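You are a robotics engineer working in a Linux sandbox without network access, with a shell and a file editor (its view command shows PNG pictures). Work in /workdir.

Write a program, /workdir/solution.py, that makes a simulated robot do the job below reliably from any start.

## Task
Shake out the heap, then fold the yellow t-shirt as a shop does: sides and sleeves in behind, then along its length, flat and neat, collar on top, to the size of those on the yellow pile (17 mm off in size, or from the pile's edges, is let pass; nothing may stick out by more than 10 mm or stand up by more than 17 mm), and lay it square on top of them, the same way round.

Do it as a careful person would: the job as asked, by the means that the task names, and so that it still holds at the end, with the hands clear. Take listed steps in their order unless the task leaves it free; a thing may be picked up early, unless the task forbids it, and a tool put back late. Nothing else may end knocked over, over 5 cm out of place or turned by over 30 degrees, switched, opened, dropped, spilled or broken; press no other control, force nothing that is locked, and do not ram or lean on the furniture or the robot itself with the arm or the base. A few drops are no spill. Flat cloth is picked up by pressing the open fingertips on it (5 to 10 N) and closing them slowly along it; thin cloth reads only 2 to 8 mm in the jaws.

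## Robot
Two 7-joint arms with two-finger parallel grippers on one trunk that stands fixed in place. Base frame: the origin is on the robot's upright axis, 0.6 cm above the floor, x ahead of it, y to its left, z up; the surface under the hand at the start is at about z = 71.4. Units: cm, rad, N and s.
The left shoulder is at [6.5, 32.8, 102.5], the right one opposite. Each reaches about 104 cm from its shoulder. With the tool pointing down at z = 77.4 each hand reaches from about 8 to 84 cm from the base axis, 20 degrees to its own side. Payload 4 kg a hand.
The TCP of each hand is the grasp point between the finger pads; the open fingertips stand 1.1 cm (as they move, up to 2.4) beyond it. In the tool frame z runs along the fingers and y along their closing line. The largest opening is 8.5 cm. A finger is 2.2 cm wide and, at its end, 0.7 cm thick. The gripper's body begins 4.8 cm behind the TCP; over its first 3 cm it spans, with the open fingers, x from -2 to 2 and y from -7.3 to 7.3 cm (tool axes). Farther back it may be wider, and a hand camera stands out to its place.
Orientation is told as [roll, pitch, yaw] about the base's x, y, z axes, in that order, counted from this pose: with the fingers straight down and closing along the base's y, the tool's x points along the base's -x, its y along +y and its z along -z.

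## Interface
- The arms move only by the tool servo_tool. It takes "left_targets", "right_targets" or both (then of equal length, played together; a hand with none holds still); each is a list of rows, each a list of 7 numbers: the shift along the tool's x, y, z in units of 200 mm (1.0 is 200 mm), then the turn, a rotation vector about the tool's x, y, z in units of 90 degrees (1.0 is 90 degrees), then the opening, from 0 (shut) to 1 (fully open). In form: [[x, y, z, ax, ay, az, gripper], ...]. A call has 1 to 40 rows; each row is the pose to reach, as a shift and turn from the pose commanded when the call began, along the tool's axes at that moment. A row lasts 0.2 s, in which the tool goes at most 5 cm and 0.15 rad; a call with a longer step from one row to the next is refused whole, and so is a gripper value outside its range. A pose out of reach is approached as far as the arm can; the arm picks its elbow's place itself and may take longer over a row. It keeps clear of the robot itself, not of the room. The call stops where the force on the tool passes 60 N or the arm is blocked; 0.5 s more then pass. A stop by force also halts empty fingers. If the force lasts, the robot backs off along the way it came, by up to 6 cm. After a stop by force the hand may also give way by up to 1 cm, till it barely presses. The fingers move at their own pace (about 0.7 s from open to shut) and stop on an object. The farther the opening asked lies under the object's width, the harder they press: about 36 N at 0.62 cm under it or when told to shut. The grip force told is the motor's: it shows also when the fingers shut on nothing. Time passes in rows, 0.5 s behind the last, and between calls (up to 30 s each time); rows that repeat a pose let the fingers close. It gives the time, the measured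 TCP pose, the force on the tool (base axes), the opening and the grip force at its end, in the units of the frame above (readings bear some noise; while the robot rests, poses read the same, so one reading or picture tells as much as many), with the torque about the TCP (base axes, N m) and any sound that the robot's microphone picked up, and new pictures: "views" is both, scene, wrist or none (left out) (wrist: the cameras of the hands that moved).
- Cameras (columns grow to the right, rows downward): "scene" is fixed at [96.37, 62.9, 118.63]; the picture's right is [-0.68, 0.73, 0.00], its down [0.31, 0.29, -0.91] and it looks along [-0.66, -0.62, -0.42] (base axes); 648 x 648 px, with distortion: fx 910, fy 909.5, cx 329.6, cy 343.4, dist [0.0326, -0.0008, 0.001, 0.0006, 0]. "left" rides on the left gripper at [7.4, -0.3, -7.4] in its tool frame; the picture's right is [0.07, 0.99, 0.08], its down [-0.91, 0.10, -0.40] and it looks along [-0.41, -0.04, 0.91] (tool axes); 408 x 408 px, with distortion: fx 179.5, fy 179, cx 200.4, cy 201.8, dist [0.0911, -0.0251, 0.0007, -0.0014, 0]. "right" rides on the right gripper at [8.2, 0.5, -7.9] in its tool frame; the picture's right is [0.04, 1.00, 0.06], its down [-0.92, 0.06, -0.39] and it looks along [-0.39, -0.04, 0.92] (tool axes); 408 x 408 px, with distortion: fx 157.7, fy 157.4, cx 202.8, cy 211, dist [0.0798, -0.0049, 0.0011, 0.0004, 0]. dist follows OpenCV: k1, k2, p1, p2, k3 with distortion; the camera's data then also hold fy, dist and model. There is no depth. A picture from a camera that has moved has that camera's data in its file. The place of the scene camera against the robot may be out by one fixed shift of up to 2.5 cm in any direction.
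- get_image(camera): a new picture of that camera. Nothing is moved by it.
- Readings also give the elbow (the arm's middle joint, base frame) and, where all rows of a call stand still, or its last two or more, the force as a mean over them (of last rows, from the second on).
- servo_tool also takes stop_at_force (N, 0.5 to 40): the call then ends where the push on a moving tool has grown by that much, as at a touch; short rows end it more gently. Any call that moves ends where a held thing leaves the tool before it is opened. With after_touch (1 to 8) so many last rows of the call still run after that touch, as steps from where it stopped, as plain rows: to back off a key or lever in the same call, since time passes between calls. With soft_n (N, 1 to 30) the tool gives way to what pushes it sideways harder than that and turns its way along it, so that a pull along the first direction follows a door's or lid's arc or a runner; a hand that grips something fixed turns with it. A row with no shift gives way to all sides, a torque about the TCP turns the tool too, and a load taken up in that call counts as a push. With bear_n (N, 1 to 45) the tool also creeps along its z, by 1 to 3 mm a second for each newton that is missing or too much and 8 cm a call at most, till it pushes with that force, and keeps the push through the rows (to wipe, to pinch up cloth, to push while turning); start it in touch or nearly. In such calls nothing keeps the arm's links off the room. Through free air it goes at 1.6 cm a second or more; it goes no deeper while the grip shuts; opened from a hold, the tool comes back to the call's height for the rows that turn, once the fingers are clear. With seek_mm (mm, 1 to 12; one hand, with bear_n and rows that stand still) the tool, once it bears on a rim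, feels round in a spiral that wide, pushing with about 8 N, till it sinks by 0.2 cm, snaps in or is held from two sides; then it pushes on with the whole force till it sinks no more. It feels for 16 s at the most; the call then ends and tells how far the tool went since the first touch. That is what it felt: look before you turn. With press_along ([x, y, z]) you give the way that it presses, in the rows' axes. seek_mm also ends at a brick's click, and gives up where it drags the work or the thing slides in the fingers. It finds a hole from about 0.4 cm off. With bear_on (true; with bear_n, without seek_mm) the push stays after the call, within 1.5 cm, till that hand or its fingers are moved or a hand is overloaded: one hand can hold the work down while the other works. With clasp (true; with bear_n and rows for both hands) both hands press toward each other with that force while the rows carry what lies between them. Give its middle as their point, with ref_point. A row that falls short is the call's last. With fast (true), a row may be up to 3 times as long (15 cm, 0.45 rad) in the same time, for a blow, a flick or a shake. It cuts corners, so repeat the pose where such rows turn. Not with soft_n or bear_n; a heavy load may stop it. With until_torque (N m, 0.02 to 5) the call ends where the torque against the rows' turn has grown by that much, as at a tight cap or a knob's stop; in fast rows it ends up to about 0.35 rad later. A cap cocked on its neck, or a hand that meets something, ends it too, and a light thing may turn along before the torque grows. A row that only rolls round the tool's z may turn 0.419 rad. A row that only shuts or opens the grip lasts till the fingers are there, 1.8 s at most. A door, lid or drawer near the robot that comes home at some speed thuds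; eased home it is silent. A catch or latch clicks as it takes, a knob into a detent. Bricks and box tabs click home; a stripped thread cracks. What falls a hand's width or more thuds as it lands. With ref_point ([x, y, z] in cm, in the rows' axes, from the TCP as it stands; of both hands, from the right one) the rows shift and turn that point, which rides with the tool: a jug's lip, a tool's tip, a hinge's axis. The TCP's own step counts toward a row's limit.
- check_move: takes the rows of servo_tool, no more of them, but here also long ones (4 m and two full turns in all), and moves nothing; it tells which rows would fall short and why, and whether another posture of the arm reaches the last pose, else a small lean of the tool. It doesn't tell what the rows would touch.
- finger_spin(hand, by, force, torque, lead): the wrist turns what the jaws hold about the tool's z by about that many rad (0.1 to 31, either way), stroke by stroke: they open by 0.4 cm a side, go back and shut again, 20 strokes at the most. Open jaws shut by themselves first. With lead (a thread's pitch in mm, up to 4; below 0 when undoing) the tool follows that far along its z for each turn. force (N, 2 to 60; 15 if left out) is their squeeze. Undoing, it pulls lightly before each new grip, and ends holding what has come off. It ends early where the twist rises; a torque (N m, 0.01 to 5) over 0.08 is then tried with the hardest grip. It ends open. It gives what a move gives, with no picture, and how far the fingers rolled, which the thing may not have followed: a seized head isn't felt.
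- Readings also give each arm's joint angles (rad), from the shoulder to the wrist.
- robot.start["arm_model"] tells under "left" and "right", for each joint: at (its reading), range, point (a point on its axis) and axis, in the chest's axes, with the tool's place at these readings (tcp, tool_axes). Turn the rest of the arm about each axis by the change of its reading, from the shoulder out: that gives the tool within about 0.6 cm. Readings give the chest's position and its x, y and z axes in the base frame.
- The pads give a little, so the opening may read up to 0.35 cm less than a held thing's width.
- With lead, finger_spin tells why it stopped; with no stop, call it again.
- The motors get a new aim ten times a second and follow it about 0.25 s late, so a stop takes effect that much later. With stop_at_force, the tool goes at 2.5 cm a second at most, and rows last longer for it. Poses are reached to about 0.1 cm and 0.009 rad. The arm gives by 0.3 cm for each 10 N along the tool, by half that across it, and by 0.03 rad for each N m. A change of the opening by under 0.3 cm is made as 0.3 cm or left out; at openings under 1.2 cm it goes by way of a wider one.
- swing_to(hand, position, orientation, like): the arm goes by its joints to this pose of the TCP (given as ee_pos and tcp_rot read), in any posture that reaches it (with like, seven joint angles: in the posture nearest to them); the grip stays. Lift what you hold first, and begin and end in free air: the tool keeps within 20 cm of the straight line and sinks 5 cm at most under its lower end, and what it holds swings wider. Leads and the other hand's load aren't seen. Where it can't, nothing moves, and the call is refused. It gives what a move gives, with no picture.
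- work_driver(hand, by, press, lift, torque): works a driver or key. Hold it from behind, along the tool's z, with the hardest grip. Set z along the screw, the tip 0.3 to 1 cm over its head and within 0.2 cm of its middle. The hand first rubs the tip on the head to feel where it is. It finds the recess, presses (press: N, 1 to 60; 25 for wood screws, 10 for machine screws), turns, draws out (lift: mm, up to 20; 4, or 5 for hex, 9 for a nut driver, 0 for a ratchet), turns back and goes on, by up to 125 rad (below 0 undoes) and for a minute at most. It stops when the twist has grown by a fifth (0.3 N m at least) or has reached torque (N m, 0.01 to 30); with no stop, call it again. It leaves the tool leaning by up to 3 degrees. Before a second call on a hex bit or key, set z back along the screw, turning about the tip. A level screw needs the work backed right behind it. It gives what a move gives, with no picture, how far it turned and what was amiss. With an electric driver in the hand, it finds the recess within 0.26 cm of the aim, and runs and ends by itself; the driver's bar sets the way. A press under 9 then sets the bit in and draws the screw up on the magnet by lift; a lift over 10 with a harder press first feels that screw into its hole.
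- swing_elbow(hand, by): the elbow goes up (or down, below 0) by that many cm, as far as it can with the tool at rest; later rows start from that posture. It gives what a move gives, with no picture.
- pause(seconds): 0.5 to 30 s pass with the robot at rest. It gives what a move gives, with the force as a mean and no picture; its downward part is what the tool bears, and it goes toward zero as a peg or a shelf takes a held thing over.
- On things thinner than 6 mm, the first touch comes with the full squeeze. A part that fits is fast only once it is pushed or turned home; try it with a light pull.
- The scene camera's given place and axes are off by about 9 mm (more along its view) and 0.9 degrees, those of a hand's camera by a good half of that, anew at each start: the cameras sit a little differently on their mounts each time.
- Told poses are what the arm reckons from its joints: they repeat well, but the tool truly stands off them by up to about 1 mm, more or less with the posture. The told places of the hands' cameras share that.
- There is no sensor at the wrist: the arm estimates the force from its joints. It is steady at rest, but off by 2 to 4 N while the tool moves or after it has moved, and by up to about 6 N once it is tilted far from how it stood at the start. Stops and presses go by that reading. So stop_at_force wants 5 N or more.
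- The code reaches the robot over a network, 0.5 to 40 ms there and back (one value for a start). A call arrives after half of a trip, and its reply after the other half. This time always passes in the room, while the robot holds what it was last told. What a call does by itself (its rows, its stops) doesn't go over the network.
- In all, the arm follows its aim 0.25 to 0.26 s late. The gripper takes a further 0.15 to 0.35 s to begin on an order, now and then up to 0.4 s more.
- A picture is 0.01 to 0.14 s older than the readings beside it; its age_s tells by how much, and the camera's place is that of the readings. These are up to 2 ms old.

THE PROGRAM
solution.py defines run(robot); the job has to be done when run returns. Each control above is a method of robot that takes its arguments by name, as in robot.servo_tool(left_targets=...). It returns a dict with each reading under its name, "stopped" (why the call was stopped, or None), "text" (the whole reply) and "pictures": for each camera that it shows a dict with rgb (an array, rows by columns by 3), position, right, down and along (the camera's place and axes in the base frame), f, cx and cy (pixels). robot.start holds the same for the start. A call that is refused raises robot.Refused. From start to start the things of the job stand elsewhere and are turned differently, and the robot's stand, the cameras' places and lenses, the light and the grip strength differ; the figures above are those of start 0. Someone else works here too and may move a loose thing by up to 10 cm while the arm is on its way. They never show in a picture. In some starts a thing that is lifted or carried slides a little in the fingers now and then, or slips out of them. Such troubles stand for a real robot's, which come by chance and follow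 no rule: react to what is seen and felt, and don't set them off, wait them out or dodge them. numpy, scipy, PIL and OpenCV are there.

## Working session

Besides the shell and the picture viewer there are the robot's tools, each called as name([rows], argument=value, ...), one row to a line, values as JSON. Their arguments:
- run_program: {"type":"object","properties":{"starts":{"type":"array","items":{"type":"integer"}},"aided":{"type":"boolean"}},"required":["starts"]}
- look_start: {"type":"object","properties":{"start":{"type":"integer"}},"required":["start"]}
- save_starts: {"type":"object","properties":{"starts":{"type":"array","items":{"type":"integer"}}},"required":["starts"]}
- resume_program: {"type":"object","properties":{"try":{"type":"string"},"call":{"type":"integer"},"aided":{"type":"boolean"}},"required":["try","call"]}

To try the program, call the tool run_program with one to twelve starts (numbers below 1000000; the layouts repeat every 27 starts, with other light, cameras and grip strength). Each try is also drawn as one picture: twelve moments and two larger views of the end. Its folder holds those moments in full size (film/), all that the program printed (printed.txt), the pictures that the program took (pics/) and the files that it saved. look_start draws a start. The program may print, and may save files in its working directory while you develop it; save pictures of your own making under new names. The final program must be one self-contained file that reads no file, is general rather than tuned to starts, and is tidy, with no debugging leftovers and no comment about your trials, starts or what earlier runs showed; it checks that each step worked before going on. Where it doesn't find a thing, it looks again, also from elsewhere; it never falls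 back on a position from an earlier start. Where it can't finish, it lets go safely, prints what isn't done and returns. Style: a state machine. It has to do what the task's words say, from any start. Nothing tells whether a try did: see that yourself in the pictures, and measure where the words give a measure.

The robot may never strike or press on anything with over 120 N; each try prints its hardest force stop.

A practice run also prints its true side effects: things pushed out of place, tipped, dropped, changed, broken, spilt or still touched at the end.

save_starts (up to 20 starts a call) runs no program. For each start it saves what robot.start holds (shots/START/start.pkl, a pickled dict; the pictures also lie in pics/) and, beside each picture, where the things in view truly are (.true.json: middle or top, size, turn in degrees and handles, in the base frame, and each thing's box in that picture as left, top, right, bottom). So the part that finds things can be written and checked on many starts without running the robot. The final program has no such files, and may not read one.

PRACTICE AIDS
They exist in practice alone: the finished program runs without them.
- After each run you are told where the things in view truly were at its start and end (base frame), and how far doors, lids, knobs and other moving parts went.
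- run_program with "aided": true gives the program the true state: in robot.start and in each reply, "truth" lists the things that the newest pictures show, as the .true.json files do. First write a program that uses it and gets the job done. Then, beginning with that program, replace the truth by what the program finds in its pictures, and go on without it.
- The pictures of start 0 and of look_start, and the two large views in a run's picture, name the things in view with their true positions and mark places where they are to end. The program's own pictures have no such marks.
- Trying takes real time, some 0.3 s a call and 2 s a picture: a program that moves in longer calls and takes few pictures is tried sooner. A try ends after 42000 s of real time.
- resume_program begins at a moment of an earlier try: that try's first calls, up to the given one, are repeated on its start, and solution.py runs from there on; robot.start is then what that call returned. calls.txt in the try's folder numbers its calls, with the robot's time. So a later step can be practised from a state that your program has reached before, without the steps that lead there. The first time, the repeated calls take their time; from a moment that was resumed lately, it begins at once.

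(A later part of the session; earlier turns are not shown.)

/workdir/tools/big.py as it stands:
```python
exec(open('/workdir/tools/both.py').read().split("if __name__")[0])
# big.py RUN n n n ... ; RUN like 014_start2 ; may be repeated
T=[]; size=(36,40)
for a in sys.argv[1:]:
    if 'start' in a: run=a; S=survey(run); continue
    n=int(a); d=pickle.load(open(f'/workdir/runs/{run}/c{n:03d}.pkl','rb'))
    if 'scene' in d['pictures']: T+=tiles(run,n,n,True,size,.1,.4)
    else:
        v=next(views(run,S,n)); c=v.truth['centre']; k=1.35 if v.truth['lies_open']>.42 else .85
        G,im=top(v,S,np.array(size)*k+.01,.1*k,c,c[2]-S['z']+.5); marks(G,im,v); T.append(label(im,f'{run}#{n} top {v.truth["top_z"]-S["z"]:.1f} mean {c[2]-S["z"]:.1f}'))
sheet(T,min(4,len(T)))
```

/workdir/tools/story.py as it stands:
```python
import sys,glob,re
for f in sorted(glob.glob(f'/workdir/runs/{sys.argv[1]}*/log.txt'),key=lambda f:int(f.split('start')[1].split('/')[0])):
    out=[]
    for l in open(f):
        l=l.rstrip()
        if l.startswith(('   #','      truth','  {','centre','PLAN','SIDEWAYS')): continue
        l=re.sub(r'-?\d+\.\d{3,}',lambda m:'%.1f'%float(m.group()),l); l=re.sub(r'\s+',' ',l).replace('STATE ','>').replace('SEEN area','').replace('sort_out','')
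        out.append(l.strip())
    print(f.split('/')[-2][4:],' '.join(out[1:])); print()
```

run_program(starts=[54,55,56,57,59,60,61,64,66,67,74,75], aided=true)

```text
start 54: the program ran to its end; ended at 395 s after 224 calls; force stops 0; side effects: none; picture: runs/023_start54/film.png
truly, at the start (base frame, cm): yellow t-shirt middle [66.7, 17.1, 74.7], its own corners (two of the hem, then the upper outer ends) [[68.9, 20.1, 71.5], [69.6, 15.3, 71.6], [66.9, 10.8, 71.5], [59.6, 23.9, 71.5]], the middle of its top edge [66.5, 12.3, 74.8], 19% lying open; folded yellow t-shirt middle [71.9, -29.6, 74.5], turned -91.0 degrees; welcome tray middle [67.3, 55.0, 72.6], turned -96.0 degrees; folded yellow t-shirt middle [72.0, -29.0, 72.4], turned -94.0 degrees
truly, at the end (base frame, cm): yellow t-shirt middle [70.8, -28.9, 76.9], its own corners (two of the hem, then the upper outer ends) [[79.5, -26.6, 76.6], [77.4, -39.4, 75.8], [75.7, -24.4, 77.9], [74.5, -34.1, 76.7]], the middle of its top edge [82.4, -28.0, 75.7], 28% lying open; welcome tray middle [67.3, 55.0, 72.6], turned -96.0 degrees

start 55: the program ran to its end; ended at 585 s after 352 calls; force stops 0; side effects: none; picture: runs/023_start55/film.png
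truly, at the start (base frame, cm): yellow t-shirt middle [66.7, 26.9, 74.0], its own corners (two of the hem, then the upper outer ends) [[64.8, 34.6, 71.2], [66.6, 29.4, 71.2], [73.4, 21.3, 71.2], [57.4, 27.8, 71.2]], the middle of its top edge [70.4, 20.9, 72.8], 20% lying open; welcome tray middle [55.1, 69.6, 72.2], turned -84.0 degrees; brandy flask middle [74.7, 66.4, 75.9], turned -84.0 degrees
truly, at the end (base frame, cm): yellow t-shirt middle [62.7, 17.8, 74.3], its own corners (two of the hem, then the upper outer ends) [[60.4, 22.5, 71.2], [57.7, 16.1, 71.2], [72.0, 12.3, 71.1], [67.8, 24.7, 71.1]], the middle of its top edge [70.2, 23.6, 75.2], 20% lying open; welcome tray middle [55.1, 69.6, 72.2], turned -84.0 degrees

start 56: the program ran to its end; ended at 587 s after 318 calls; force stops 0; side effects: none; picture: runs/023_start56/film.png
truly, at the start (base frame, cm): yellow t-shirt middle [54.2, 41.7, 75.6], its own corners (two of the hem, then the upper outer ends) [[51.4, 39.6, 72.9], [51.6, 42.4, 73.3], [50.5, 52.4, 73.8], [62.4, 38.9, 72.9]], the middle of its top edge [54.8, 44.7, 78.8], 19% lying open; brandy flask middle [64.6, 72.1, 77.7], turned -67.0 degrees; welcome tray middle [43.5, 76.7, 74.0], turned -74.0 degrees; brandy flask middle [63.1, 80.5, 77.7], turned -78.0 degrees; brandy flask middle [69.5, 78.1, 77.7], turned -68.0 degrees; embroidered towel middle [81.7, 55.7, 75.3], its own corners [[75.8, 56.8, 72.9], [83.9, 45.8, 72.9], [91.3, 51.7, 72.9], [69.7, 65.9, 73.1]], 20% lying open; brandy flask middle [65.6, 86.5, 77.7], turned -41.0 degrees; brandy flask middle [75.3, 79.9, 77.7], turned -113.0 degrees
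truly, at the end (base frame, cm): yellow t-shirt middle [70.7, 4.6, 78.2], its own corners (two of the hem, then the upper outer ends) [[77.0, 11.5, 77.6], [81.2, -0.6, 77.8], [72.3, 8.4, 78.7], [76.2, 9.9, 78.6]], the middle of its top edge [82.2, 7.1, 77.1], 29% lying open; welcome tray middle [43.5, 76.7, 74.0], turned -74.0 degrees

start 57: the program ran to its end; ended at 582 s after 329 calls; force stops 0; side effects: none; picture: runs/023_start57/film.png
truly, at the start (base frame, cm): yellow t-shirt middle [62.3, 23.3, 75.6], its own corners (two of the hem, then the upper outer ends) [[64.6, 28.0, 72.8], [65.9, 23.0, 72.9], [63.0, 16.7, 72.7], [55.6, 27.5, 72.7]], the middle of its top edge [62.1, 17.9, 75.4], 19% lying open; welcome tray middle [59.3, 63.2, 73.8], turned -89.0 degrees; brandy flask middle [78.7, 53.4, 77.5], turned -83.0 degrees; brandy flask middle [78.5, 65.1, 77.5], turned -89.0 degrees; brandy flask middle [78.0, 73.0, 77.5], turned -114.0 degrees; brandy flask middle [85.2, 65.2, 77.5], turned -89.0 degrees; folded yellow t-shirt middle [61.0, -15.4, 75.8], turned -59.0 degrees; folded yellow t-shirt middle [60.6, -15.5, 73.6], turned -62.0 degrees; brandy flask middle [89.3, 57.9, 77.5], turned -62.0 degrees
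truly, at the end (base frame, cm): yellow t-shirt middle [66.7, 17.4, 73.3], its own corners (two of the hem, then the upper outer ends) [[49.3, -0.2, 73.3], [46.5, 31.1, 73.9], [73.4, 42.4, 74.1], [71.9, -4.7, 73.7]], the middle of its top edge [64.6, 18.4, 73.3], 68% lying open; welcome tray middle [59.3, 63.2, 73.8], turned -89.0 degrees; folded yellow t-shirt middle [61.0, -15.4, 75.8], turned -59.0 degrees; folded yellow t-shirt middle [60.6, -15.5, 73.6], turned -62.0 degrees

start 59: the program ran to its end; ended at 566 s after 308 calls; force stops 0; side effects: none; picture: runs/023_start59/film.png
truly, at the start (base frame, cm): yellow t-shirt middle [70.7, -23.9, 75.7], its own corners (two of the hem, then the upper outer ends) [[65.6, -23.6, 72.7], [70.1, -21.1, 75.4], [71.0, -34.3, 72.7], [66.8, -17.8, 72.7]], the middle of its top edge [77.7, -30.6, 73.1], 18% lying open; folded yellow t-shirt middle [43.8, -45.8, 75.7], turned -95.0 degrees; folded yellow t-shirt middle [43.4, -45.6, 73.6], turned -98.0 degrees
truly, at the end (base frame, cm): yellow t-shirt middle [64.3, -19.9, 73.2], its own corners (two of the hem, then the upper outer ends) [[58.3, -46.1, 72.9], [58.0, -21.8, 72.7], [88.7, -9.9, 73.0], [41.2, -15.6, 73.8]], the middle of its top edge [63.8, -2.3, 72.8], 71% lying open; folded yellow t-shirt middle [43.8, -45.8, 75.7], turned -95.0 degrees; folded yellow t-shirt middle [43.4, -45.6, 73.6], turned -98.0 degrees

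start 60: the program ran to its end; ended at 337 s after 199 calls; force stops 0; side effects: none; picture: runs/023_start60/film.png
truly, at the start (base frame, cm): yellow t-shirt middle [63.0, 19.2, 74.7], its own corners (two of the hem, then the upper outer ends) [[66.0, 21.6, 71.6], [66.9, 18.7, 73.3], [57.5, 14.7, 71.6], [74.7, 14.3, 71.6]], the middle of its top edge [62.3, 11.1, 72.0], 22% lying open; folded yellow t-shirt middle [68.2, -18.0, 74.6], turned -95.0 degrees; folded yellow t-shirt middle [68.0, -18.1, 72.4], turned -98.0 degrees; welcome tray middle [51.9, 66.8, 72.6], turned -80.0 degrees
truly, at the end (base frame, cm): yellow t-shirt middle [66.8, -18.0, 76.7], its own corners (two of the hem, then the upper outer ends) [[77.5, -12.7, 75.8], [76.2, -25.4, 77.0], [69.9, -19.1, 76.5], [72.2, -15.3, 77.0]], the middle of its top edge [78.0, -18.9, 75.8], 29% lying open; welcome tray middle [51.9, 66.8, 72.6], turned -80.0 degrees; folded yellow t-shirt middle [68.2, -18.0, 74.6], turned -95.0 degrees

start 61: the program ran to its end; ended at 525 s after 286 calls; force stops 0; side effects: none; picture: runs/023_start61/film.png
truly, at the start (base frame, cm): yellow t-shirt middle [66.0, 29.2, 75.5], its own corners (two of the hem, then the upper outer ends) [[66.7, 36.1, 72.5], [69.7, 31.3, 72.5], [62.6, 24.7, 72.9], [63.0, 33.1, 72.5]], the middle of its top edge [63.5, 18.0, 73.0], 21% lying open; welcome tray middle [50.3, 66.9, 73.6], turned -81.0 degrees
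truly, at the end (base frame, cm): yellow t-shirt middle [59.9, 19.5, 73.5], its own corners (two of the hem, then the upper outer ends) [[81.2, 23.6, 73.0], [80.2, 27.2, 72.6], [44.9, 22.1, 73.0], [49.8, 19.8, 78.0]], the middle of its top edge [43.0, 10.7, 73.1], 68% lying open; welcome tray middle [50.3, 66.9, 73.6], turned -81.0 degrees; folded yellow t-shirt middle [65.1, -18.8, 75.5], turned -83.0 degrees

start 64: the program ran to its end; ended at 619 s after 352 calls; force stops 0; side effects: none; picture: runs/023_start64/film.png
truly, at the start (base frame, cm): yellow t-shirt middle [65.6, 29.6, 74.3], its own corners (two of the hem, then the upper outer ends) [[68.8, 34.5, 71.4], [69.3, 28.7, 73.7], [57.5, 31.4, 71.4], [69.1, 23.6, 71.4]], the middle of its top edge [55.9, 26.2, 72.0], 20% lying open; brandy flask middle [68.4, 65.5, 76.2], turned -76.0 degrees; welcome tray middle [48.3, 71.5, 72.5], turned -80.0 degrees; folded yellow t-shirt middle [65.6, -11.0, 74.4], turned -70.0 degrees; folded yellow t-shirt middle [65.4, -10.0, 72.3], turned -72.0 degrees
truly, at the end (base frame, cm): yellow t-shirt middle [59.4, 21.8, 75.1], its own corners (two of the hem, then the upper outer ends) [[56.5, 29.3, 71.6], [57.8, 20.6, 71.4], [65.2, 25.3, 71.4], [61.3, 25.3, 71.4]], the middle of its top edge [66.8, 26.5, 77.6], 15% lying open; welcome tray middle [48.3, 71.5, 72.5], turned -80.0 degrees

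start 66: the program ran to its end; ended at 556 s after 302 calls; force stops 0; side effects: none; picture: runs/023_start66/film.png
truly, at the start (base frame, cm): yellow t-shirt middle [58.4, 43.5, 74.6], its own corners (two of the hem, then the upper outer ends) [[54.9, 47.9, 72.3], [54.7, 51.7, 72.3], [63.3, 50.0, 75.4], [63.1, 47.1, 72.2]], the middle of its top edge [61.0, 40.0, 77.7], 22% lying open; brandy flask middle [68.4, 70.6, 77.0], turned -46.0 degrees; welcome tray middle [47.6, 75.7, 73.3], turned -78.0 degrees; brandy flask middle [66.0, 81.3, 77.0], turned -78.0 degrees; brandy flask middle [73.0, 79.4, 77.0], turned -37.0 degrees; brandy flask middle [77.5, 74.9, 77.0], turned -94.0 degrees; folded yellow t-shirt middle [73.0, 2.8, 75.2], turned -109.0 degrees
truly, at the end (base frame, cm): yellow t-shirt middle [64.2, 39.2, 73.2], its own corners (two of the hem, then the upper outer ends) [[49.4, 58.1, 72.3], [59.3, 57.4, 74.0], [55.9, 23.6, 73.3], [64.2, 47.0, 74.7]], the middle of its top edge [72.9, 23.2, 73.4], 42% lying open; welcome tray middle [47.6, 75.7, 73.3], turned -78.0 degrees

start 67: the program ran to its end; ended at 385 s after 219 calls; force stops 0; side effects: none; picture: runs/023_start67/film.png
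truly, at the start (base frame, cm): yellow t-shirt middle [63.0, 27.7, 75.0], its own corners (two of the hem, then the upper outer ends) [[60.6, 26.3, 72.2], [57.8, 31.4, 72.3], [58.5, 35.8, 73.2], [67.6, 28.5, 72.2]], the middle of its top edge [66.2, 29.0, 79.7], 20% lying open; folded yellow t-shirt middle [66.5, -6.1, 75.2], turned -59.0 degrees; folded yellow t-shirt middle [66.1, -6.1, 73.1], turned -62.0 degrees
truly, at the end (base frame, cm): yellow t-shirt middle [65.3, -6.6, 77.4], its own corners (two of the hem, then the upper outer ends) [[71.8, 3.4, 76.4], [77.3, -8.6, 76.8], [68.2, -2.1, 77.5], [70.9, -9.7, 77.1]], the middle of its top edge [74.2, 0.3, 76.4], 29% lying open; welcome tray middle [53.9, 72.3, 73.3], turned -89.0 degrees

start 74: the program ran to its end; ended at 377 s after 221 calls; force stops 0; side effects: none; picture: runs/023_start74/film.png
truly, at the start (base frame, cm): yellow t-shirt middle [56.5, 42.8, 74.6], its own corners (two of the hem, then the upper outer ends) [[46.8, 41.7, 72.3], [48.9, 47.0, 72.9], [53.9, 48.9, 72.2], [61.7, 33.8, 72.2]], the middle of its top edge [59.0, 46.3, 72.9], 24% lying open; welcome tray middle [42.8, 77.1, 73.3], turned -76.0 degrees; brandy flask middle [67.3, 75.9, 77.0], turned -130.0 degrees; brandy flask middle [64.3, 84.0, 77.0], turned -133.0 degrees; folded yellow t-shirt middle [70.1, 4.8, 75.3], turned -98.0 degrees
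truly, at the end (base frame, cm): yellow t-shirt middle [68.9, 5.1, 77.6], its own corners (two of the hem, then the upper outer ends) [[78.7, 7.9, 78.0], [75.5, -4.7, 77.2], [74.2, 8.2, 78.5], [73.5, 1.3, 77.7]], the middle of its top edge [79.6, 2.9, 76.5], 28% lying open; welcome tray middle [42.8, 77.1, 73.3], turned -76.0 degrees

start 75: the program ran to its end; ended at 522 s after 284 calls; force stops 0; side effects: none; picture: runs/023_start75/film.png
truly, at the start (base frame, cm): yellow t-shirt middle [64.5, 31.1, 74.9], its own corners (two of the hem, then the upper outer ends) [[67.8, 33.0, 71.8], [65.5, 38.1, 71.7], [59.3, 30.9, 71.7], [68.7, 23.2, 72.3]], the middle of its top edge [67.8, 23.2, 71.9], 18% lying open; welcome tray middle [47.6, 74.2, 72.8], turned -78.0 degrees; brandy flask middle [67.9, 69.3, 76.5], turned -106.0 degrees; brandy flask middle [67.4, 78.9, 76.5], turned -47.0 degrees; brandy flask middle [77.8, 76.0, 76.5], turned -49.0 degrees; embroidered towel middle [84.6, 55.0, 74.1], its own corners [[78.6, 56.2, 71.7], [86.7, 45.1, 71.7], [94.1, 51.0, 71.7], [72.6, 65.3, 71.8]], 20% lying open; brandy flask middle [64.4, 89.2, 76.5], turned -54.0 degrees; brandy flask middle [75.0, 83.0, 76.5], turned -75.0 degrees
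truly, at the end (base frame, cm): yellow t-shirt middle [57.9, 35.9, 72.6], its own corners (two of the hem, then the upper outer ends) [[47.5, 14.7, 72.4], [75.8, 26.5, 72.9], [68.6, 48.8, 72.3], [38.7, 37.1, 72.3]], the middle of its top edge [56.3, 47.1, 72.1], 63% lying open; welcome tray middle [47.6, 74.2, 72.8], turned -78.0 degrees
```

```bash
cd /workdir; cat > tools/st.sh <<'E'
#!/bin/bash
cd /workdir; python3 tools/story.py $1 | sed -E 's/\[\([^]]*\]//g; s/END -?[0-9]+ [0-9]+//g; s/lift_by_//g; s/fold_//g; s/ink //g; s/ 0.0\/0.0//g; s/>spread [0-9]+ WIDTH/W/g; s/PICK (T|F)[a-z]+ \[[^]]*\] \[[^]]*\]/P\1/g; s/rolled ([-0-9.]+) off \[[^]]*\] [-0-9.]+/r\1/g; s/ +/ /g' | grep .
E
chmod +x tools/st.sh; tools/st.sh 023
```

```text
start54 > 51 262 hem 0.00 >shake_out 55 W 50.9 > 99 894 hem 0.00 PF >tips 103 W 51.2 > 121 1077 hem 1.00 flat 0.65 up True r10.5 >hem 125 > 138 1477 hem 1.00 flat 0.96 up False r0.0 >first_side 142 SIDE 1.0 >second_side 158 STRIP 44.1 17.3 0.3 >length 174 >stack 186 PACKET 21.9 18.2 0.5 >check 207 RESULT [-0.09 0.37] -1.2 23.3 18.6 0.9 1.2 HEIGHT 7.4 8.0 61.6 [-2.39 1.97] PAT [1.88 3.75] >finish 223 DONE True
start55 > 51 287 hem 0.00 >shake_out 55 W 48.3 > 97 795 hem 0.64 PT >hem 101 > 114 1359 hem 0.99 flat 0.95 up False r0.3 >first_side 118 SIDE 0.9 >second_side 134 STRIP 45.2 18.8 0.6 >length 150 MISSED ['right'] >stack 168 PACKET 22.1 19.9 0.9 stack: the fold isn't neat >recover 175 > 176 421 hem 0.00 >shake_out 180 W 49.1 > 221 991 hem 0.00 PF >tips 225 W 49.5 > 241 1054 hem 1.00 flat 0.64 up True r11.8 >hem 245 > 258 1497 hem 1.00 flat 0.99 up False r-0.1 >first_side 262 SIDE 1.0 >second_side 279 STRIP 44.0 17.8 0.4 >length 295 >stack 307 PACKET 21.7 18.6 0.5 >check 328 RESULT [-0.8 -0.23] -5.0 22.6 18.9 1.7 0.8 HEIGHT 7.2 7.8 67.3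 [-3.44 1.15] >take_back 337 take_back: the shirt didn't lie neatly on the pile >recover 342 > 347 268 hem 0.00 25.7/0.3 >finish 351 DONE False
start56 > 54 271 hem 0.00 >shake_out 58 W 49.1 > 101 702 hem 0.57 PF >shake_out 105 W 51.4 > 148 667 hem 0.53 PF >shake_out 152 W 49.4 > 194 858 hem 0.61 PF >tips 198 W 42.1 > 215 1145 hem 0.96 11.3/2.5 flat 0.64 up True r8.6 >hem 219 > 232 1407 hem 1.00 flat 0.98 up False r-0.0 >first_side 236 SIDE 1.0 >second_side 252 STRIP 43.7 18.8 0.8 >length 268 >stack 280 PACKET 22.6 19.1 0.5 >check 301 RESULT [-0.31 -0.43] -0.4 23.2 18.9 1.0 0.6 HEIGHT 6.8 7.8 55.8 [-2.32 -0.13] PAT [1.63 2.5 ] >finish 317 DONE True
start57 > 51 278 hem 0.00 >shake_out 55 W 42.4 > 99 652 hem 0.68 PF >shake_out 103 W 49.8 > 145 960 hem 0.00 PF >tips 149 W 51.3 > 166 1045 hem 1.00 flat 0.55 up True r10.6 >hem 170 > 183 1471 hem 1.00 flat 0.96 up False r0.1 >first_side 187 SIDE 1.0 >second_side 204 STRIP 43.2 18.1 0.2 >length 220 >stack 232 PACKET 21.2 18.2 0.4 >check 253 RESULT [-1.08 0.09] 1.7 23.6 19.3 1.6 0.6 HEIGHT 6.4 7.2 56.4 [-4.2 0.46] >take_back 262 take_back: the shirt didn't lie neatly on the pile >recover 267 > 272 266 hem 0.00 41.5/4.4 >shake_out 276 MISSED ['left'] W 47.5 > 324 1025 hem 1.00 14.4/0.0 flat 0.50 up False r12.0 >finish 328 DONE False
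start59 POSTURE right [1.0, 0.8, 2.1, 2.0, -0.6, 1.6, -0.3] > 52 270 hem 0.00 >shake_out 56 W 45.5 > 96 1279 hem 1.00 53.9/8.9 flat 0.79 up True r6.4 >hem 100 > 113 1488 hem 1.00 flat 0.89 up False r-0.2 >first_side 117 SIDE 1.0 >second_side 133 STRIP 44.1 18.3 0.5 >length 151 >stack 163 PACKET 24.6 17.4 3.3 stack: the fold isn't neat >recover 170 > 171 371 hem 0.00 >shake_out 175 W 48.0 > 215 843 hem 0.00 PF >tips 219 MISSED ['right'] W 42.2 > 241 948 hem 0.68 PT >hem 245 > 258 1284 hem 0.75 54.6/7.0 >shake_out 263 W 48.9 > 303 1065 hem 0.75 52.9/8.0 PF >finish 307 DONE False
start60 > 51 328 hem 0.00 13.6/3.8 >shake_out 55 W 47.0 > 96 1195 hem 1.00 25.2/3.4 flat 0.75 up True r8.3 >hem 100 > 113 1407 hem 1.00 flat 0.94 up False r-0.1 >first_side 117 SIDE 1.0 >second_side 133 STRIP 44.6 18.9 0.2 >length 149 >stack 161 PACKET 21.5 18.9 0.8 >check 182 RESULT [-0.36 -0.19] 0.6 22.9 18.8 0.7 0.3 HEIGHT 6.4 7.2 58.5 [-3.33 0.57] PAT [-3.12 8. ] >finish 198 DONE True
start61 > 51 307 hem 0.00 >shake_out 55 W 48.8 > 97 686 hem 0.00 0.6/0.0 PF >tips 101 W 42.0 > 117 837 hem 0.66 PF >tips 121 W 48.2 > 139 701 hem 0.65 PT >hem 143 > 156 999 hem 0.79 >shake_out 160 W 47.3 > 201 821 hem 0.77 15.3/1.0 PT >hem 205 > 218 996 hem 0.85 14.0/3.9 >shake_out 222 W 48.4 > 264 869 hem 0.80 6.3/0.9 PT >hem 268 > 281 1013 hem 0.90 25.3/4.0 flat 0.54 up True r5.0 >finish 285 DONE False
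start64 > 51 283 hem 0.00 13.4/3.6 >shake_out 55 W 50.6 > 98 1027 hem 1.00 flat 0.59 up True r12.1 >hem 102 > 115 1490 hem 1.00 flat 0.99 up False r-0.2 >first_side 119 SIDE 1.0 >second_side 135 STRIP 44.0 17.7 0.3 >length 151 MISSED ['right'] MISSED ['right'] MISSED ['right'] length: a pinch took no cloth >recover 170 > 175 238 hem 0.00 >shake_out 179 W 48.1 > 222 1090 hem 0.78 PF >tips 226 W 50.3 > 242 1096 hem 1.00 flat 0.58 up True r9.8 >hem 246 > 259 1513 hem 1.00 flat 0.96 up False r0.0 >first_side 263 SIDE 1.0 >second_side 279 STRIP 44.5 17.7 1.0 >length 295 >stack 307 PACKET 22.1 18.1 0.4 >check 328 RESULT [-1.24 0.6 ] -0.2 23.2 18.5 1.7 0.6 HEIGHT 6.8 7.6 60.6 [-4.13 1.48] >take_back 337 take_back: the shirt didn't lie neatly on the pile >recover 342 > 347 226 hem 0.00 36.9/0.0 >finish 351 DONE False
start66 > 51 339 hem 0.00 >shake_out 55 W 47.8 > 97 927 hem 0.77 PT >hem 101 > 114 1366 hem 1.00 47.2/5.4 flat 0.75 up True r0.0 >hem 118 >change_corners 130 POSTURE left [-2.5, -0.7, -1.6, 1.1, -0.7, 1.9, 0.4] CORNERS [4.84 3.4 ] > 135 1019 hem 0.86 >shake_out 139 W 50.2 > 180 857 hem 0.00 43.5/4.4 PF >tips 184 W 50.1 > 202 1010 hem 0.96 flat 0.54 up True r12.5 >hem 206 MISSED ['right'] > 225 1421 hem 1.00 55.8/6.9 flat 0.99 up True r0.1 >hem 229 MISSED ['right'] >change_corners 247 POSTURE left [-2.5, -0.6, -1.8, 1.1, -0.6, 1.81, 0.33] CORNERS [5.87 3.52] > 252 1003 hem 0.73 >shake_out 256 W 41.5 > 297 626 hem 0.00 PF >finish 301 DONE False
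start67 > 51 290 hem 0.00 >shake_out 55 W 47.7 > 96 1002 hem 0.63 PF >tips 100 W 48.8 > 116 1079 hem 1.00 flat 0.62 up True r10.0 >hem 120 > 133 1495 hem 1.00 flat 0.99 up False r-0.4 >first_side 137 SIDE 1.0 >second_side 153 STRIP 44.1 17.3 0.3 >length 169 >stack 181 PACKET 22.1 17.3 0.3 >check 202 RESULT [-0.51 0.08] 0.4 23.0 18.8 1.3 1.1 HEIGHT 7.0 7.5 56.5 [-3.45 1.88] PAT [-1.63 -2. ] >finish 218 DONE True
start74 > 51 358 hem 0.00 >shake_out 55 W 46.3 > 97 758 hem 0.00 PF >tips 101 W 50.0 > 118 1113 hem 1.00 flat 0.60 up True r9.2 >hem 122 > 135 1519 hem 1.00 flat 1.00 up False r-0.1 >first_side 139 SIDE 1.0 >second_side 155 STRIP 43.4 17.5 0.3 >length 171 >stack 183 PACKET 21.9 18.2 0.2 >check 204 RESULT [-0.68 -0.12] -2.1 22.7 18.8 1.3 0.9 HEIGHT 6.8 7.6 65.4 [-3.26 0.85] PAT [3.38 0. ] >finish 220 DONE True
start75 > 51 257 hem 0.00 >shake_out 55 W 49.2 > 97 902 hem 0.63 PF >tips 101 MISSED ['left'] W 46.4 > 124 1079 hem 1.00 flat 0.65 up True r10.2 >hem 128 > 141 1379 hem 1.00 flat 1.00 up False r-0.0 >first_side 145 SIDE 1.0 >second_side 161 STRIP 43.3 18.7 0.3 >length 177 >stack 189 PACKET 21.0 20.1 0.7 stack: the fold isn't neat >recover 196 > 197 406 hem 0.00 >shake_out 201 W 47.6 > 242 845 hem 0.00 1.3/0.0 PF >tips 246 W 48.5 > 262 1023 hem 1.00 10.6/0.0 flat 0.74 up False r12.3 >hem 266 >change_corners 278 POSTURE left [-2.8, -0.7, -1.9, 0.7, -0.7, 2.1, 0.22] CORNERS [1.34 0.71] >finish 283 DONE False
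```

```bash
cd /workdir && python3 tools/big.py 023_start54 192 210 023_start55 313 331 023_start56 286 304 023_start57 238 256 023_start60 167 185 023_start64 313 331 023_start67 187 205 023_start74 189 207; for s in 54 55 56 57 60 64 67 74; do echo $s $(grep -E "^(STRIP|PACKET|RESULT)" runs/023_start$s/log.txt | tail -3 | sed -E 's/.*\[\(-?[28], /[(/; s/\(-?[0-9]+, /(/g; s/ //g') $(grep -A14 PAT runs/023_start$s/log.txt | grep -o "top [0-9.]*" | head -1) $(grep -B3 RESULT runs/023_start$s/log.txt | grep -o "top [0-9.]*" | tail -1); done
```

```text
54 [(-7.3,9.8),(-7.8,9.6),(-8.2,9.0),(-8.8,8.8),(-9.2,8.5)] [(-9.6,9.1),(-9.4,9.5),(-9.2,9.6),(-8.8,9.0),(-8.8,8.4)] [(-7.7,8.9),(-8.3,9.6),(-10.0,10.0),(-10.2,10.1),(-8.3,9.9)] top 78.6 top 79.1
55 [(-7.5,9.6),(-8.1,9.6),(-8.7,9.0),(-9.4,8.9),(-9.7,8.5)] [(-9.8,9.4),(-9.4,9.6),(-9.3,9.5),(-9.3,8.9),(-8.9,9.1)] [(-8.9,9.1),(-9.4,9.4),(-10.1,9.5),(-11.0,9.4),(-9.9,8.7)] top 78.4
56 [(-9.9,8.3),(-10.4,8.4),(-11.1,7.8),(-11.4,8.0),(-10.9,8.3)] [(-9.8,10.1),(-9.8,9.8),(-9.7,9.7),(-9.4,9.5),(-9.2,9.4)] [(-9.6,8.9),(-10.0,9.1),(-10.2,9.1),(-10.2,9.6),(-10.0,8.9)] top 80.5 top 80.5
57 [(-9.9,7.3),(-10.1,8.1),(-10.3,8.0),(-10.4,8.0),(-10.4,7.7)] [(-9.5,9.3),(-9.3,9.3),(-9.1,9.3),(-9.1,8.9),(-8.6,8.8)] [(-9.1,9.2),(-9.9,9.7),(-9.8,10.2),(-9.7,10.5),(-9.3,9.5)] top 80.2
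60 [(-10.8,7.7),(-10.9,8.1),(-10.6,8.6),(-10.1,9.2),(-9.5,9.2)] [(-10.0,10.3),(-9.7,9.7),(-9.6,9.5),(-9.3,9.4),(-9.0,8.9)] [(-9.3,9.0),(-9.6,9.2),(-9.8,9.4),(-9.8,9.5),(-9.8,9.5)] top 78.8 top 78.8
64 [(-10.2,8.0),(-8.8,8.8),(-8.9,9.2),(-8.5,9.6),(-8.1,9.7)] [(-9.4,9.2),(-9.2,9.3),(-9.3,9.2),(-9.3,9.2),(-8.8,8.7)] [(-8.4,9.3),(-8.6,10.0),(-8.9,10.3),(-9.1,10.4),(-9.1,10.0)] top 78.6
67 [(-7.5,9.5),(-7.5,10.0),(-7.4,10.1),(-7.4,10.1),(-7.2,10.2)] [(-8.9,8.9),(-8.8,8.8),(-8.8,8.8),(-8.7,8.6),(-8.5,8.5)] [(-8.6,8.6),(-9.1,9.3),(-9.6,9.6),(-9.9,10.6),(-9.9,10.0)] top 79.3 top 79.3
74 [(-8.7,8.5),(-8.4,9.2),(-8.2,9.5),(-8.1,9.7),(-8.0,10.0)] [(-9.3,9.3),(-9.3,9.3),(-9.3,9.3),(-9.1,9.0),(-8.9,9.1)] [(-8.6,8.7),(-9.1,9.1),(-10.0,9.5),(-10.5,9.8),(-10.5,9.5)] top 79.6 top 79.6
```

View /workdir/view/a.png

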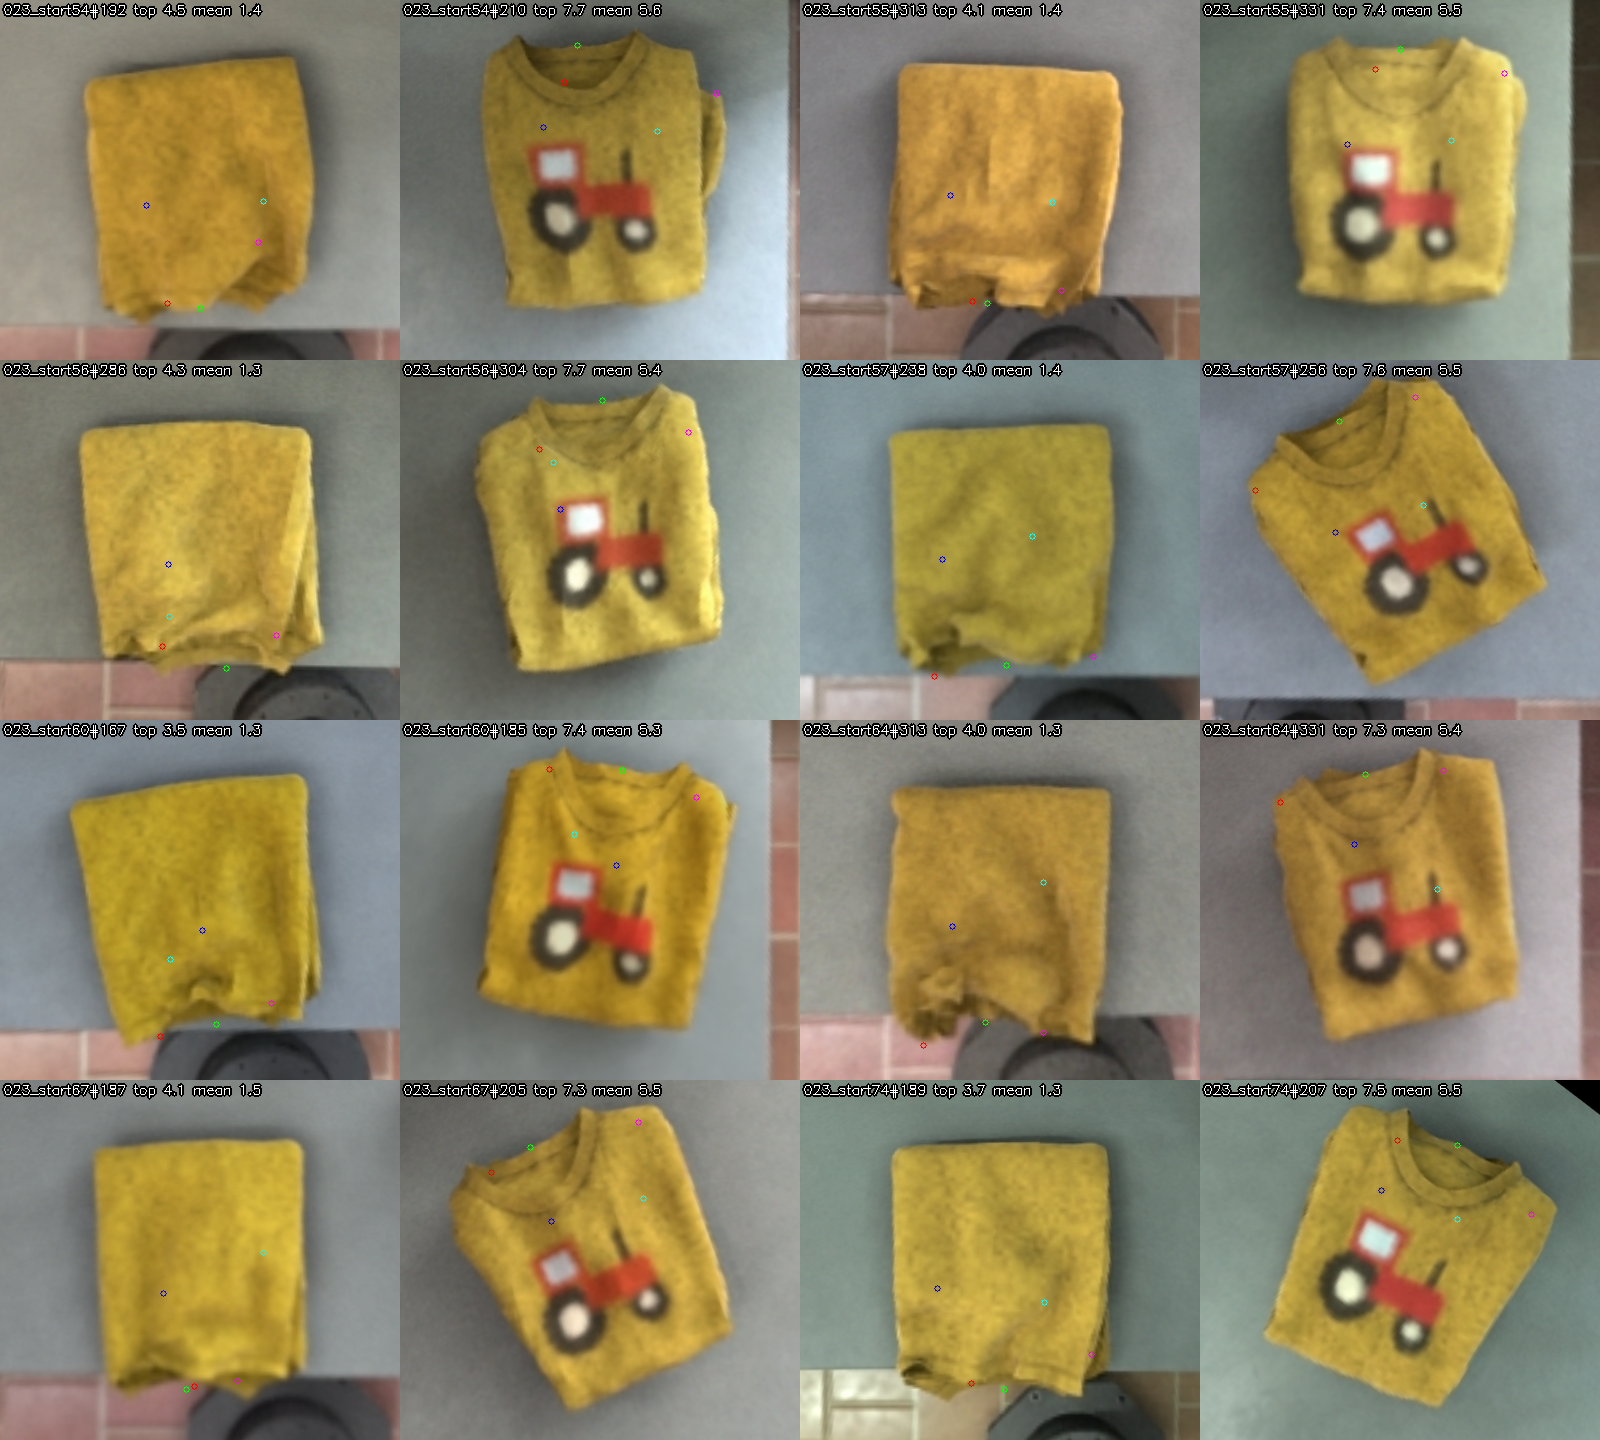

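```bash
cd /workdir && python3 tools/both.py 023 64:148-170 59:148-170 75:143-196w 55:116-175w; python3 tools/pinches.py 023 fold_length stack; grep -A1 "STATE fold_length" runs/023_start{64,59,55}/log.txt | grep PLAN | sed -E 's/array//g; s/ +/ /g' | cut -c1-260
```

```text
54 177 fold_length  l lean 0.50 dF  5.4 z -0.04  0.39 o 0.44>0.40 | r lean 0.60 dF  4.8 z -0.02  0.41 o 0.20>0.20
54 196 stack        l lean 0.27 dF  8.7 z  0.02  0.68 o 0.80>0.76 | r lean 0.27 dF  3.2 z  0.16  0.83 o 0.68>0.64
55 153 fold_length  l lean 0.35 dF  6.1 z -0.12  0.31 o 0.23>- | r lean 0.70 dF  4.2 z -0.00  0.44 o 0.16>1.96
55 159 fold_length  r lean 0.70 dF  5.7 z -0.01  0.50 o 0.23>0.20
55 298 fold_length  l lean 0.40 dF  7.6 z -0.08  0.37 o 0.36>0.36 | r lean 0.60 dF  5.4 z  0.02  0.45 o 0.20>0.20
55 317 stack        l lean 0.27 dF  6.2 z  0.02  0.70 o 0.65>0.65 | r lean 0.28 dF  6.6 z  0.07  0.76 o 0.68>0.68
56 271 fold_length  l lean 0.13 dF  8.0 z -0.06  0.42 o 0.47>0.47 | r lean 0.90 dF  6.2 z -0.08  0.34 o 0.19>0.15
56 290 stack        l lean 0.28 dF  6.3 z  0.00  0.70 o 0.68>0.68 | r lean 0.56 dF  3.0 z  0.10  0.72 o 0.71>0.68
57 223 fold_length  l lean 0.46 dF  5.3 z -0.05  0.45 o 0.48>0.44 | r lean 0.70 dF  2.9 z  0.01  0.43 o 0.40>0.40
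57 242 stack        l lean 0.28 dF  8.1 z  0.06  0.74 o 0.64>0.64 | r lean 0.27 dF  1.6 z  0.08  0.73 o 0.68>0.64
59 154 fold_length  l lean 1.05 dF  2.3 z  0.14  0.54 o 0.32>0.32 | r lean 0.21 dF  7.4 z -0.09  0.37 o 0.35>0.35
60 152 fold_length  l lean 0.26 dF  9.2 z -0.06  0.41 o 0.51>0.51 | r lean 0.80 dF  6.5 z -0.08  0.32 o 0.48>0.33
60 171 stack        l lean 0.27 dF  5.0 z  0.05  0.77 o 0.69>0.69 | r lean 0.27 dF  5.0 z  0.05  0.71 o 0.72>0.69
64 154 fold_length  l lean 0.26 dF  9.2 z -0.03  0.45 o 0.36>- | r lean 0.75 dF  4.1 z -0.01  0.41 o 0.00>2.00
64 160 fold_length  r lean 0.75 dF  4.1 z  0.09  0.53 o 0.16>1.96
64 166 fold_length  r lean 0.75 dF  8.3 z -0.12  0.41 o 0.00>2.00
64 298 fold_length  l lean 0.26 dF  7.2 z -0.06  0.40 o 0.43>0.43 | r lean 0.80 dF  5.6 z -0.05  0.36 o 0.32>0.32
64 317 stack        l lean 0.28 dF  3.6 z -0.01  0.71 o 0.72>0.68 | r lean 0.27 dF  7.0 z -0.02  0.65 o 0.65>0.65
67 172 fold_length  l lean 0.30 dF  5.8 z -0.05  0.41 o 0.47>0.47 | r lean 0.84 dF  3.6 z  0.03  0.48 o 0.28>0.28
67 191 stack        l lean 0.28 dF  5.4 z  0.08  0.74 o 0.78>0.78 | r lean 0.32 dF  5.0 z  0.12  0.82 o 0.78>0.71
74 174 fold_length  l lean 0.07 dF  6.0 z -0.03  0.40 o 0.48>0.48 | r lean 0.85 dF  5.0 z  0.04  0.48 o 0.48>0.32
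74 193 stack        l lean 0.27 dF  4.5 z  0.02  0.65 o 0.80>0.76 | r lean 0.41 dF  5.9 z  0.13  0.77 o 0.72>0.68
75 180 fold_length  l lean 0.25 dF  8.1 z -0.05  0.42 o 0.52>0.52 | r lean 1.05 dF  3.1 z  0.02  0.40 o 0.44>0.36
runs/023_start64/log.txt-PLAN 1.57 20 ('right', ([80.14, 22.03, 72.02, 0.96, 0.37, 0.65]), ([ 1.77, -0.18, 0.88]), ([ 2.59, -0.6 , 0.46])) ('left', ([78.16, 35.61, 71.5 , 2.06, 0.05, -0.25]), ([ 1.77, 0.06, -0.3 ]), ([ 1.48, 0.06, -0.3 ]))
runs/023_start64/log.txt-PLAN 1.68 20 ('right', ([80.28, 22.35, 72.07, 0.96, 0.4 , 0.7 ]), ([ 1.78, -0.19, 0.88]), ([ 2.59, -0.64, 0.48])) ('left', ([78.58, 36.05, 71.5 , 2.07, 0.06, -0.25]), ([ 1.78, 0.06, -0.3 ]), ([ 1.49, 0.06, -0.3 ]))
runs/023_start59/log.txt-PLAN 5.37 20 ('right', ([ 82.26, -35.65, 72.76, 0.5 , 0.14, 0.16]), ([1.06, 0.22, 0.39]), ([1.61, 0.1 , 0.27])) ('left', ([ 88.67, -21.46, 73.59, -0.75, 0.72, -0.77]), ([-1.21, 0.1 , -0.42]), ([-1.68, -0.14, -0.25]))
runs/023_start55/log.txt-PLAN 1.52 20 ('right', ([83.44, 10.77, 71.72, 0.98, 0.33, 0.62]), ([ 1.8 , -0.2 , 0.88]), ([ 2.61, -0.57, 0.41])) ('left', ([83.55, 26.61, 71.35, -0.79, 0.19, -0.3 ]), ([-1.34, 0.14, -0.59]), ([-1.9 , -0.04, -0.35]))
runs/023_start55/log.txt-PLAN 1.36 20 ('right', ([82.73, 11.99, 71.62, 0.8 , 0.37, 0.48]), ([ 1.61, -0.04, 0.9 ]), ([ 2.43, -0.41, 0.45])) ('left', ([82.65, 26.38, 71.41, -0.98, 0.16, -0.37]), ([-1.53, 0.03, -0.65]), ([-2.08, -0.13, -0.38]))
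```

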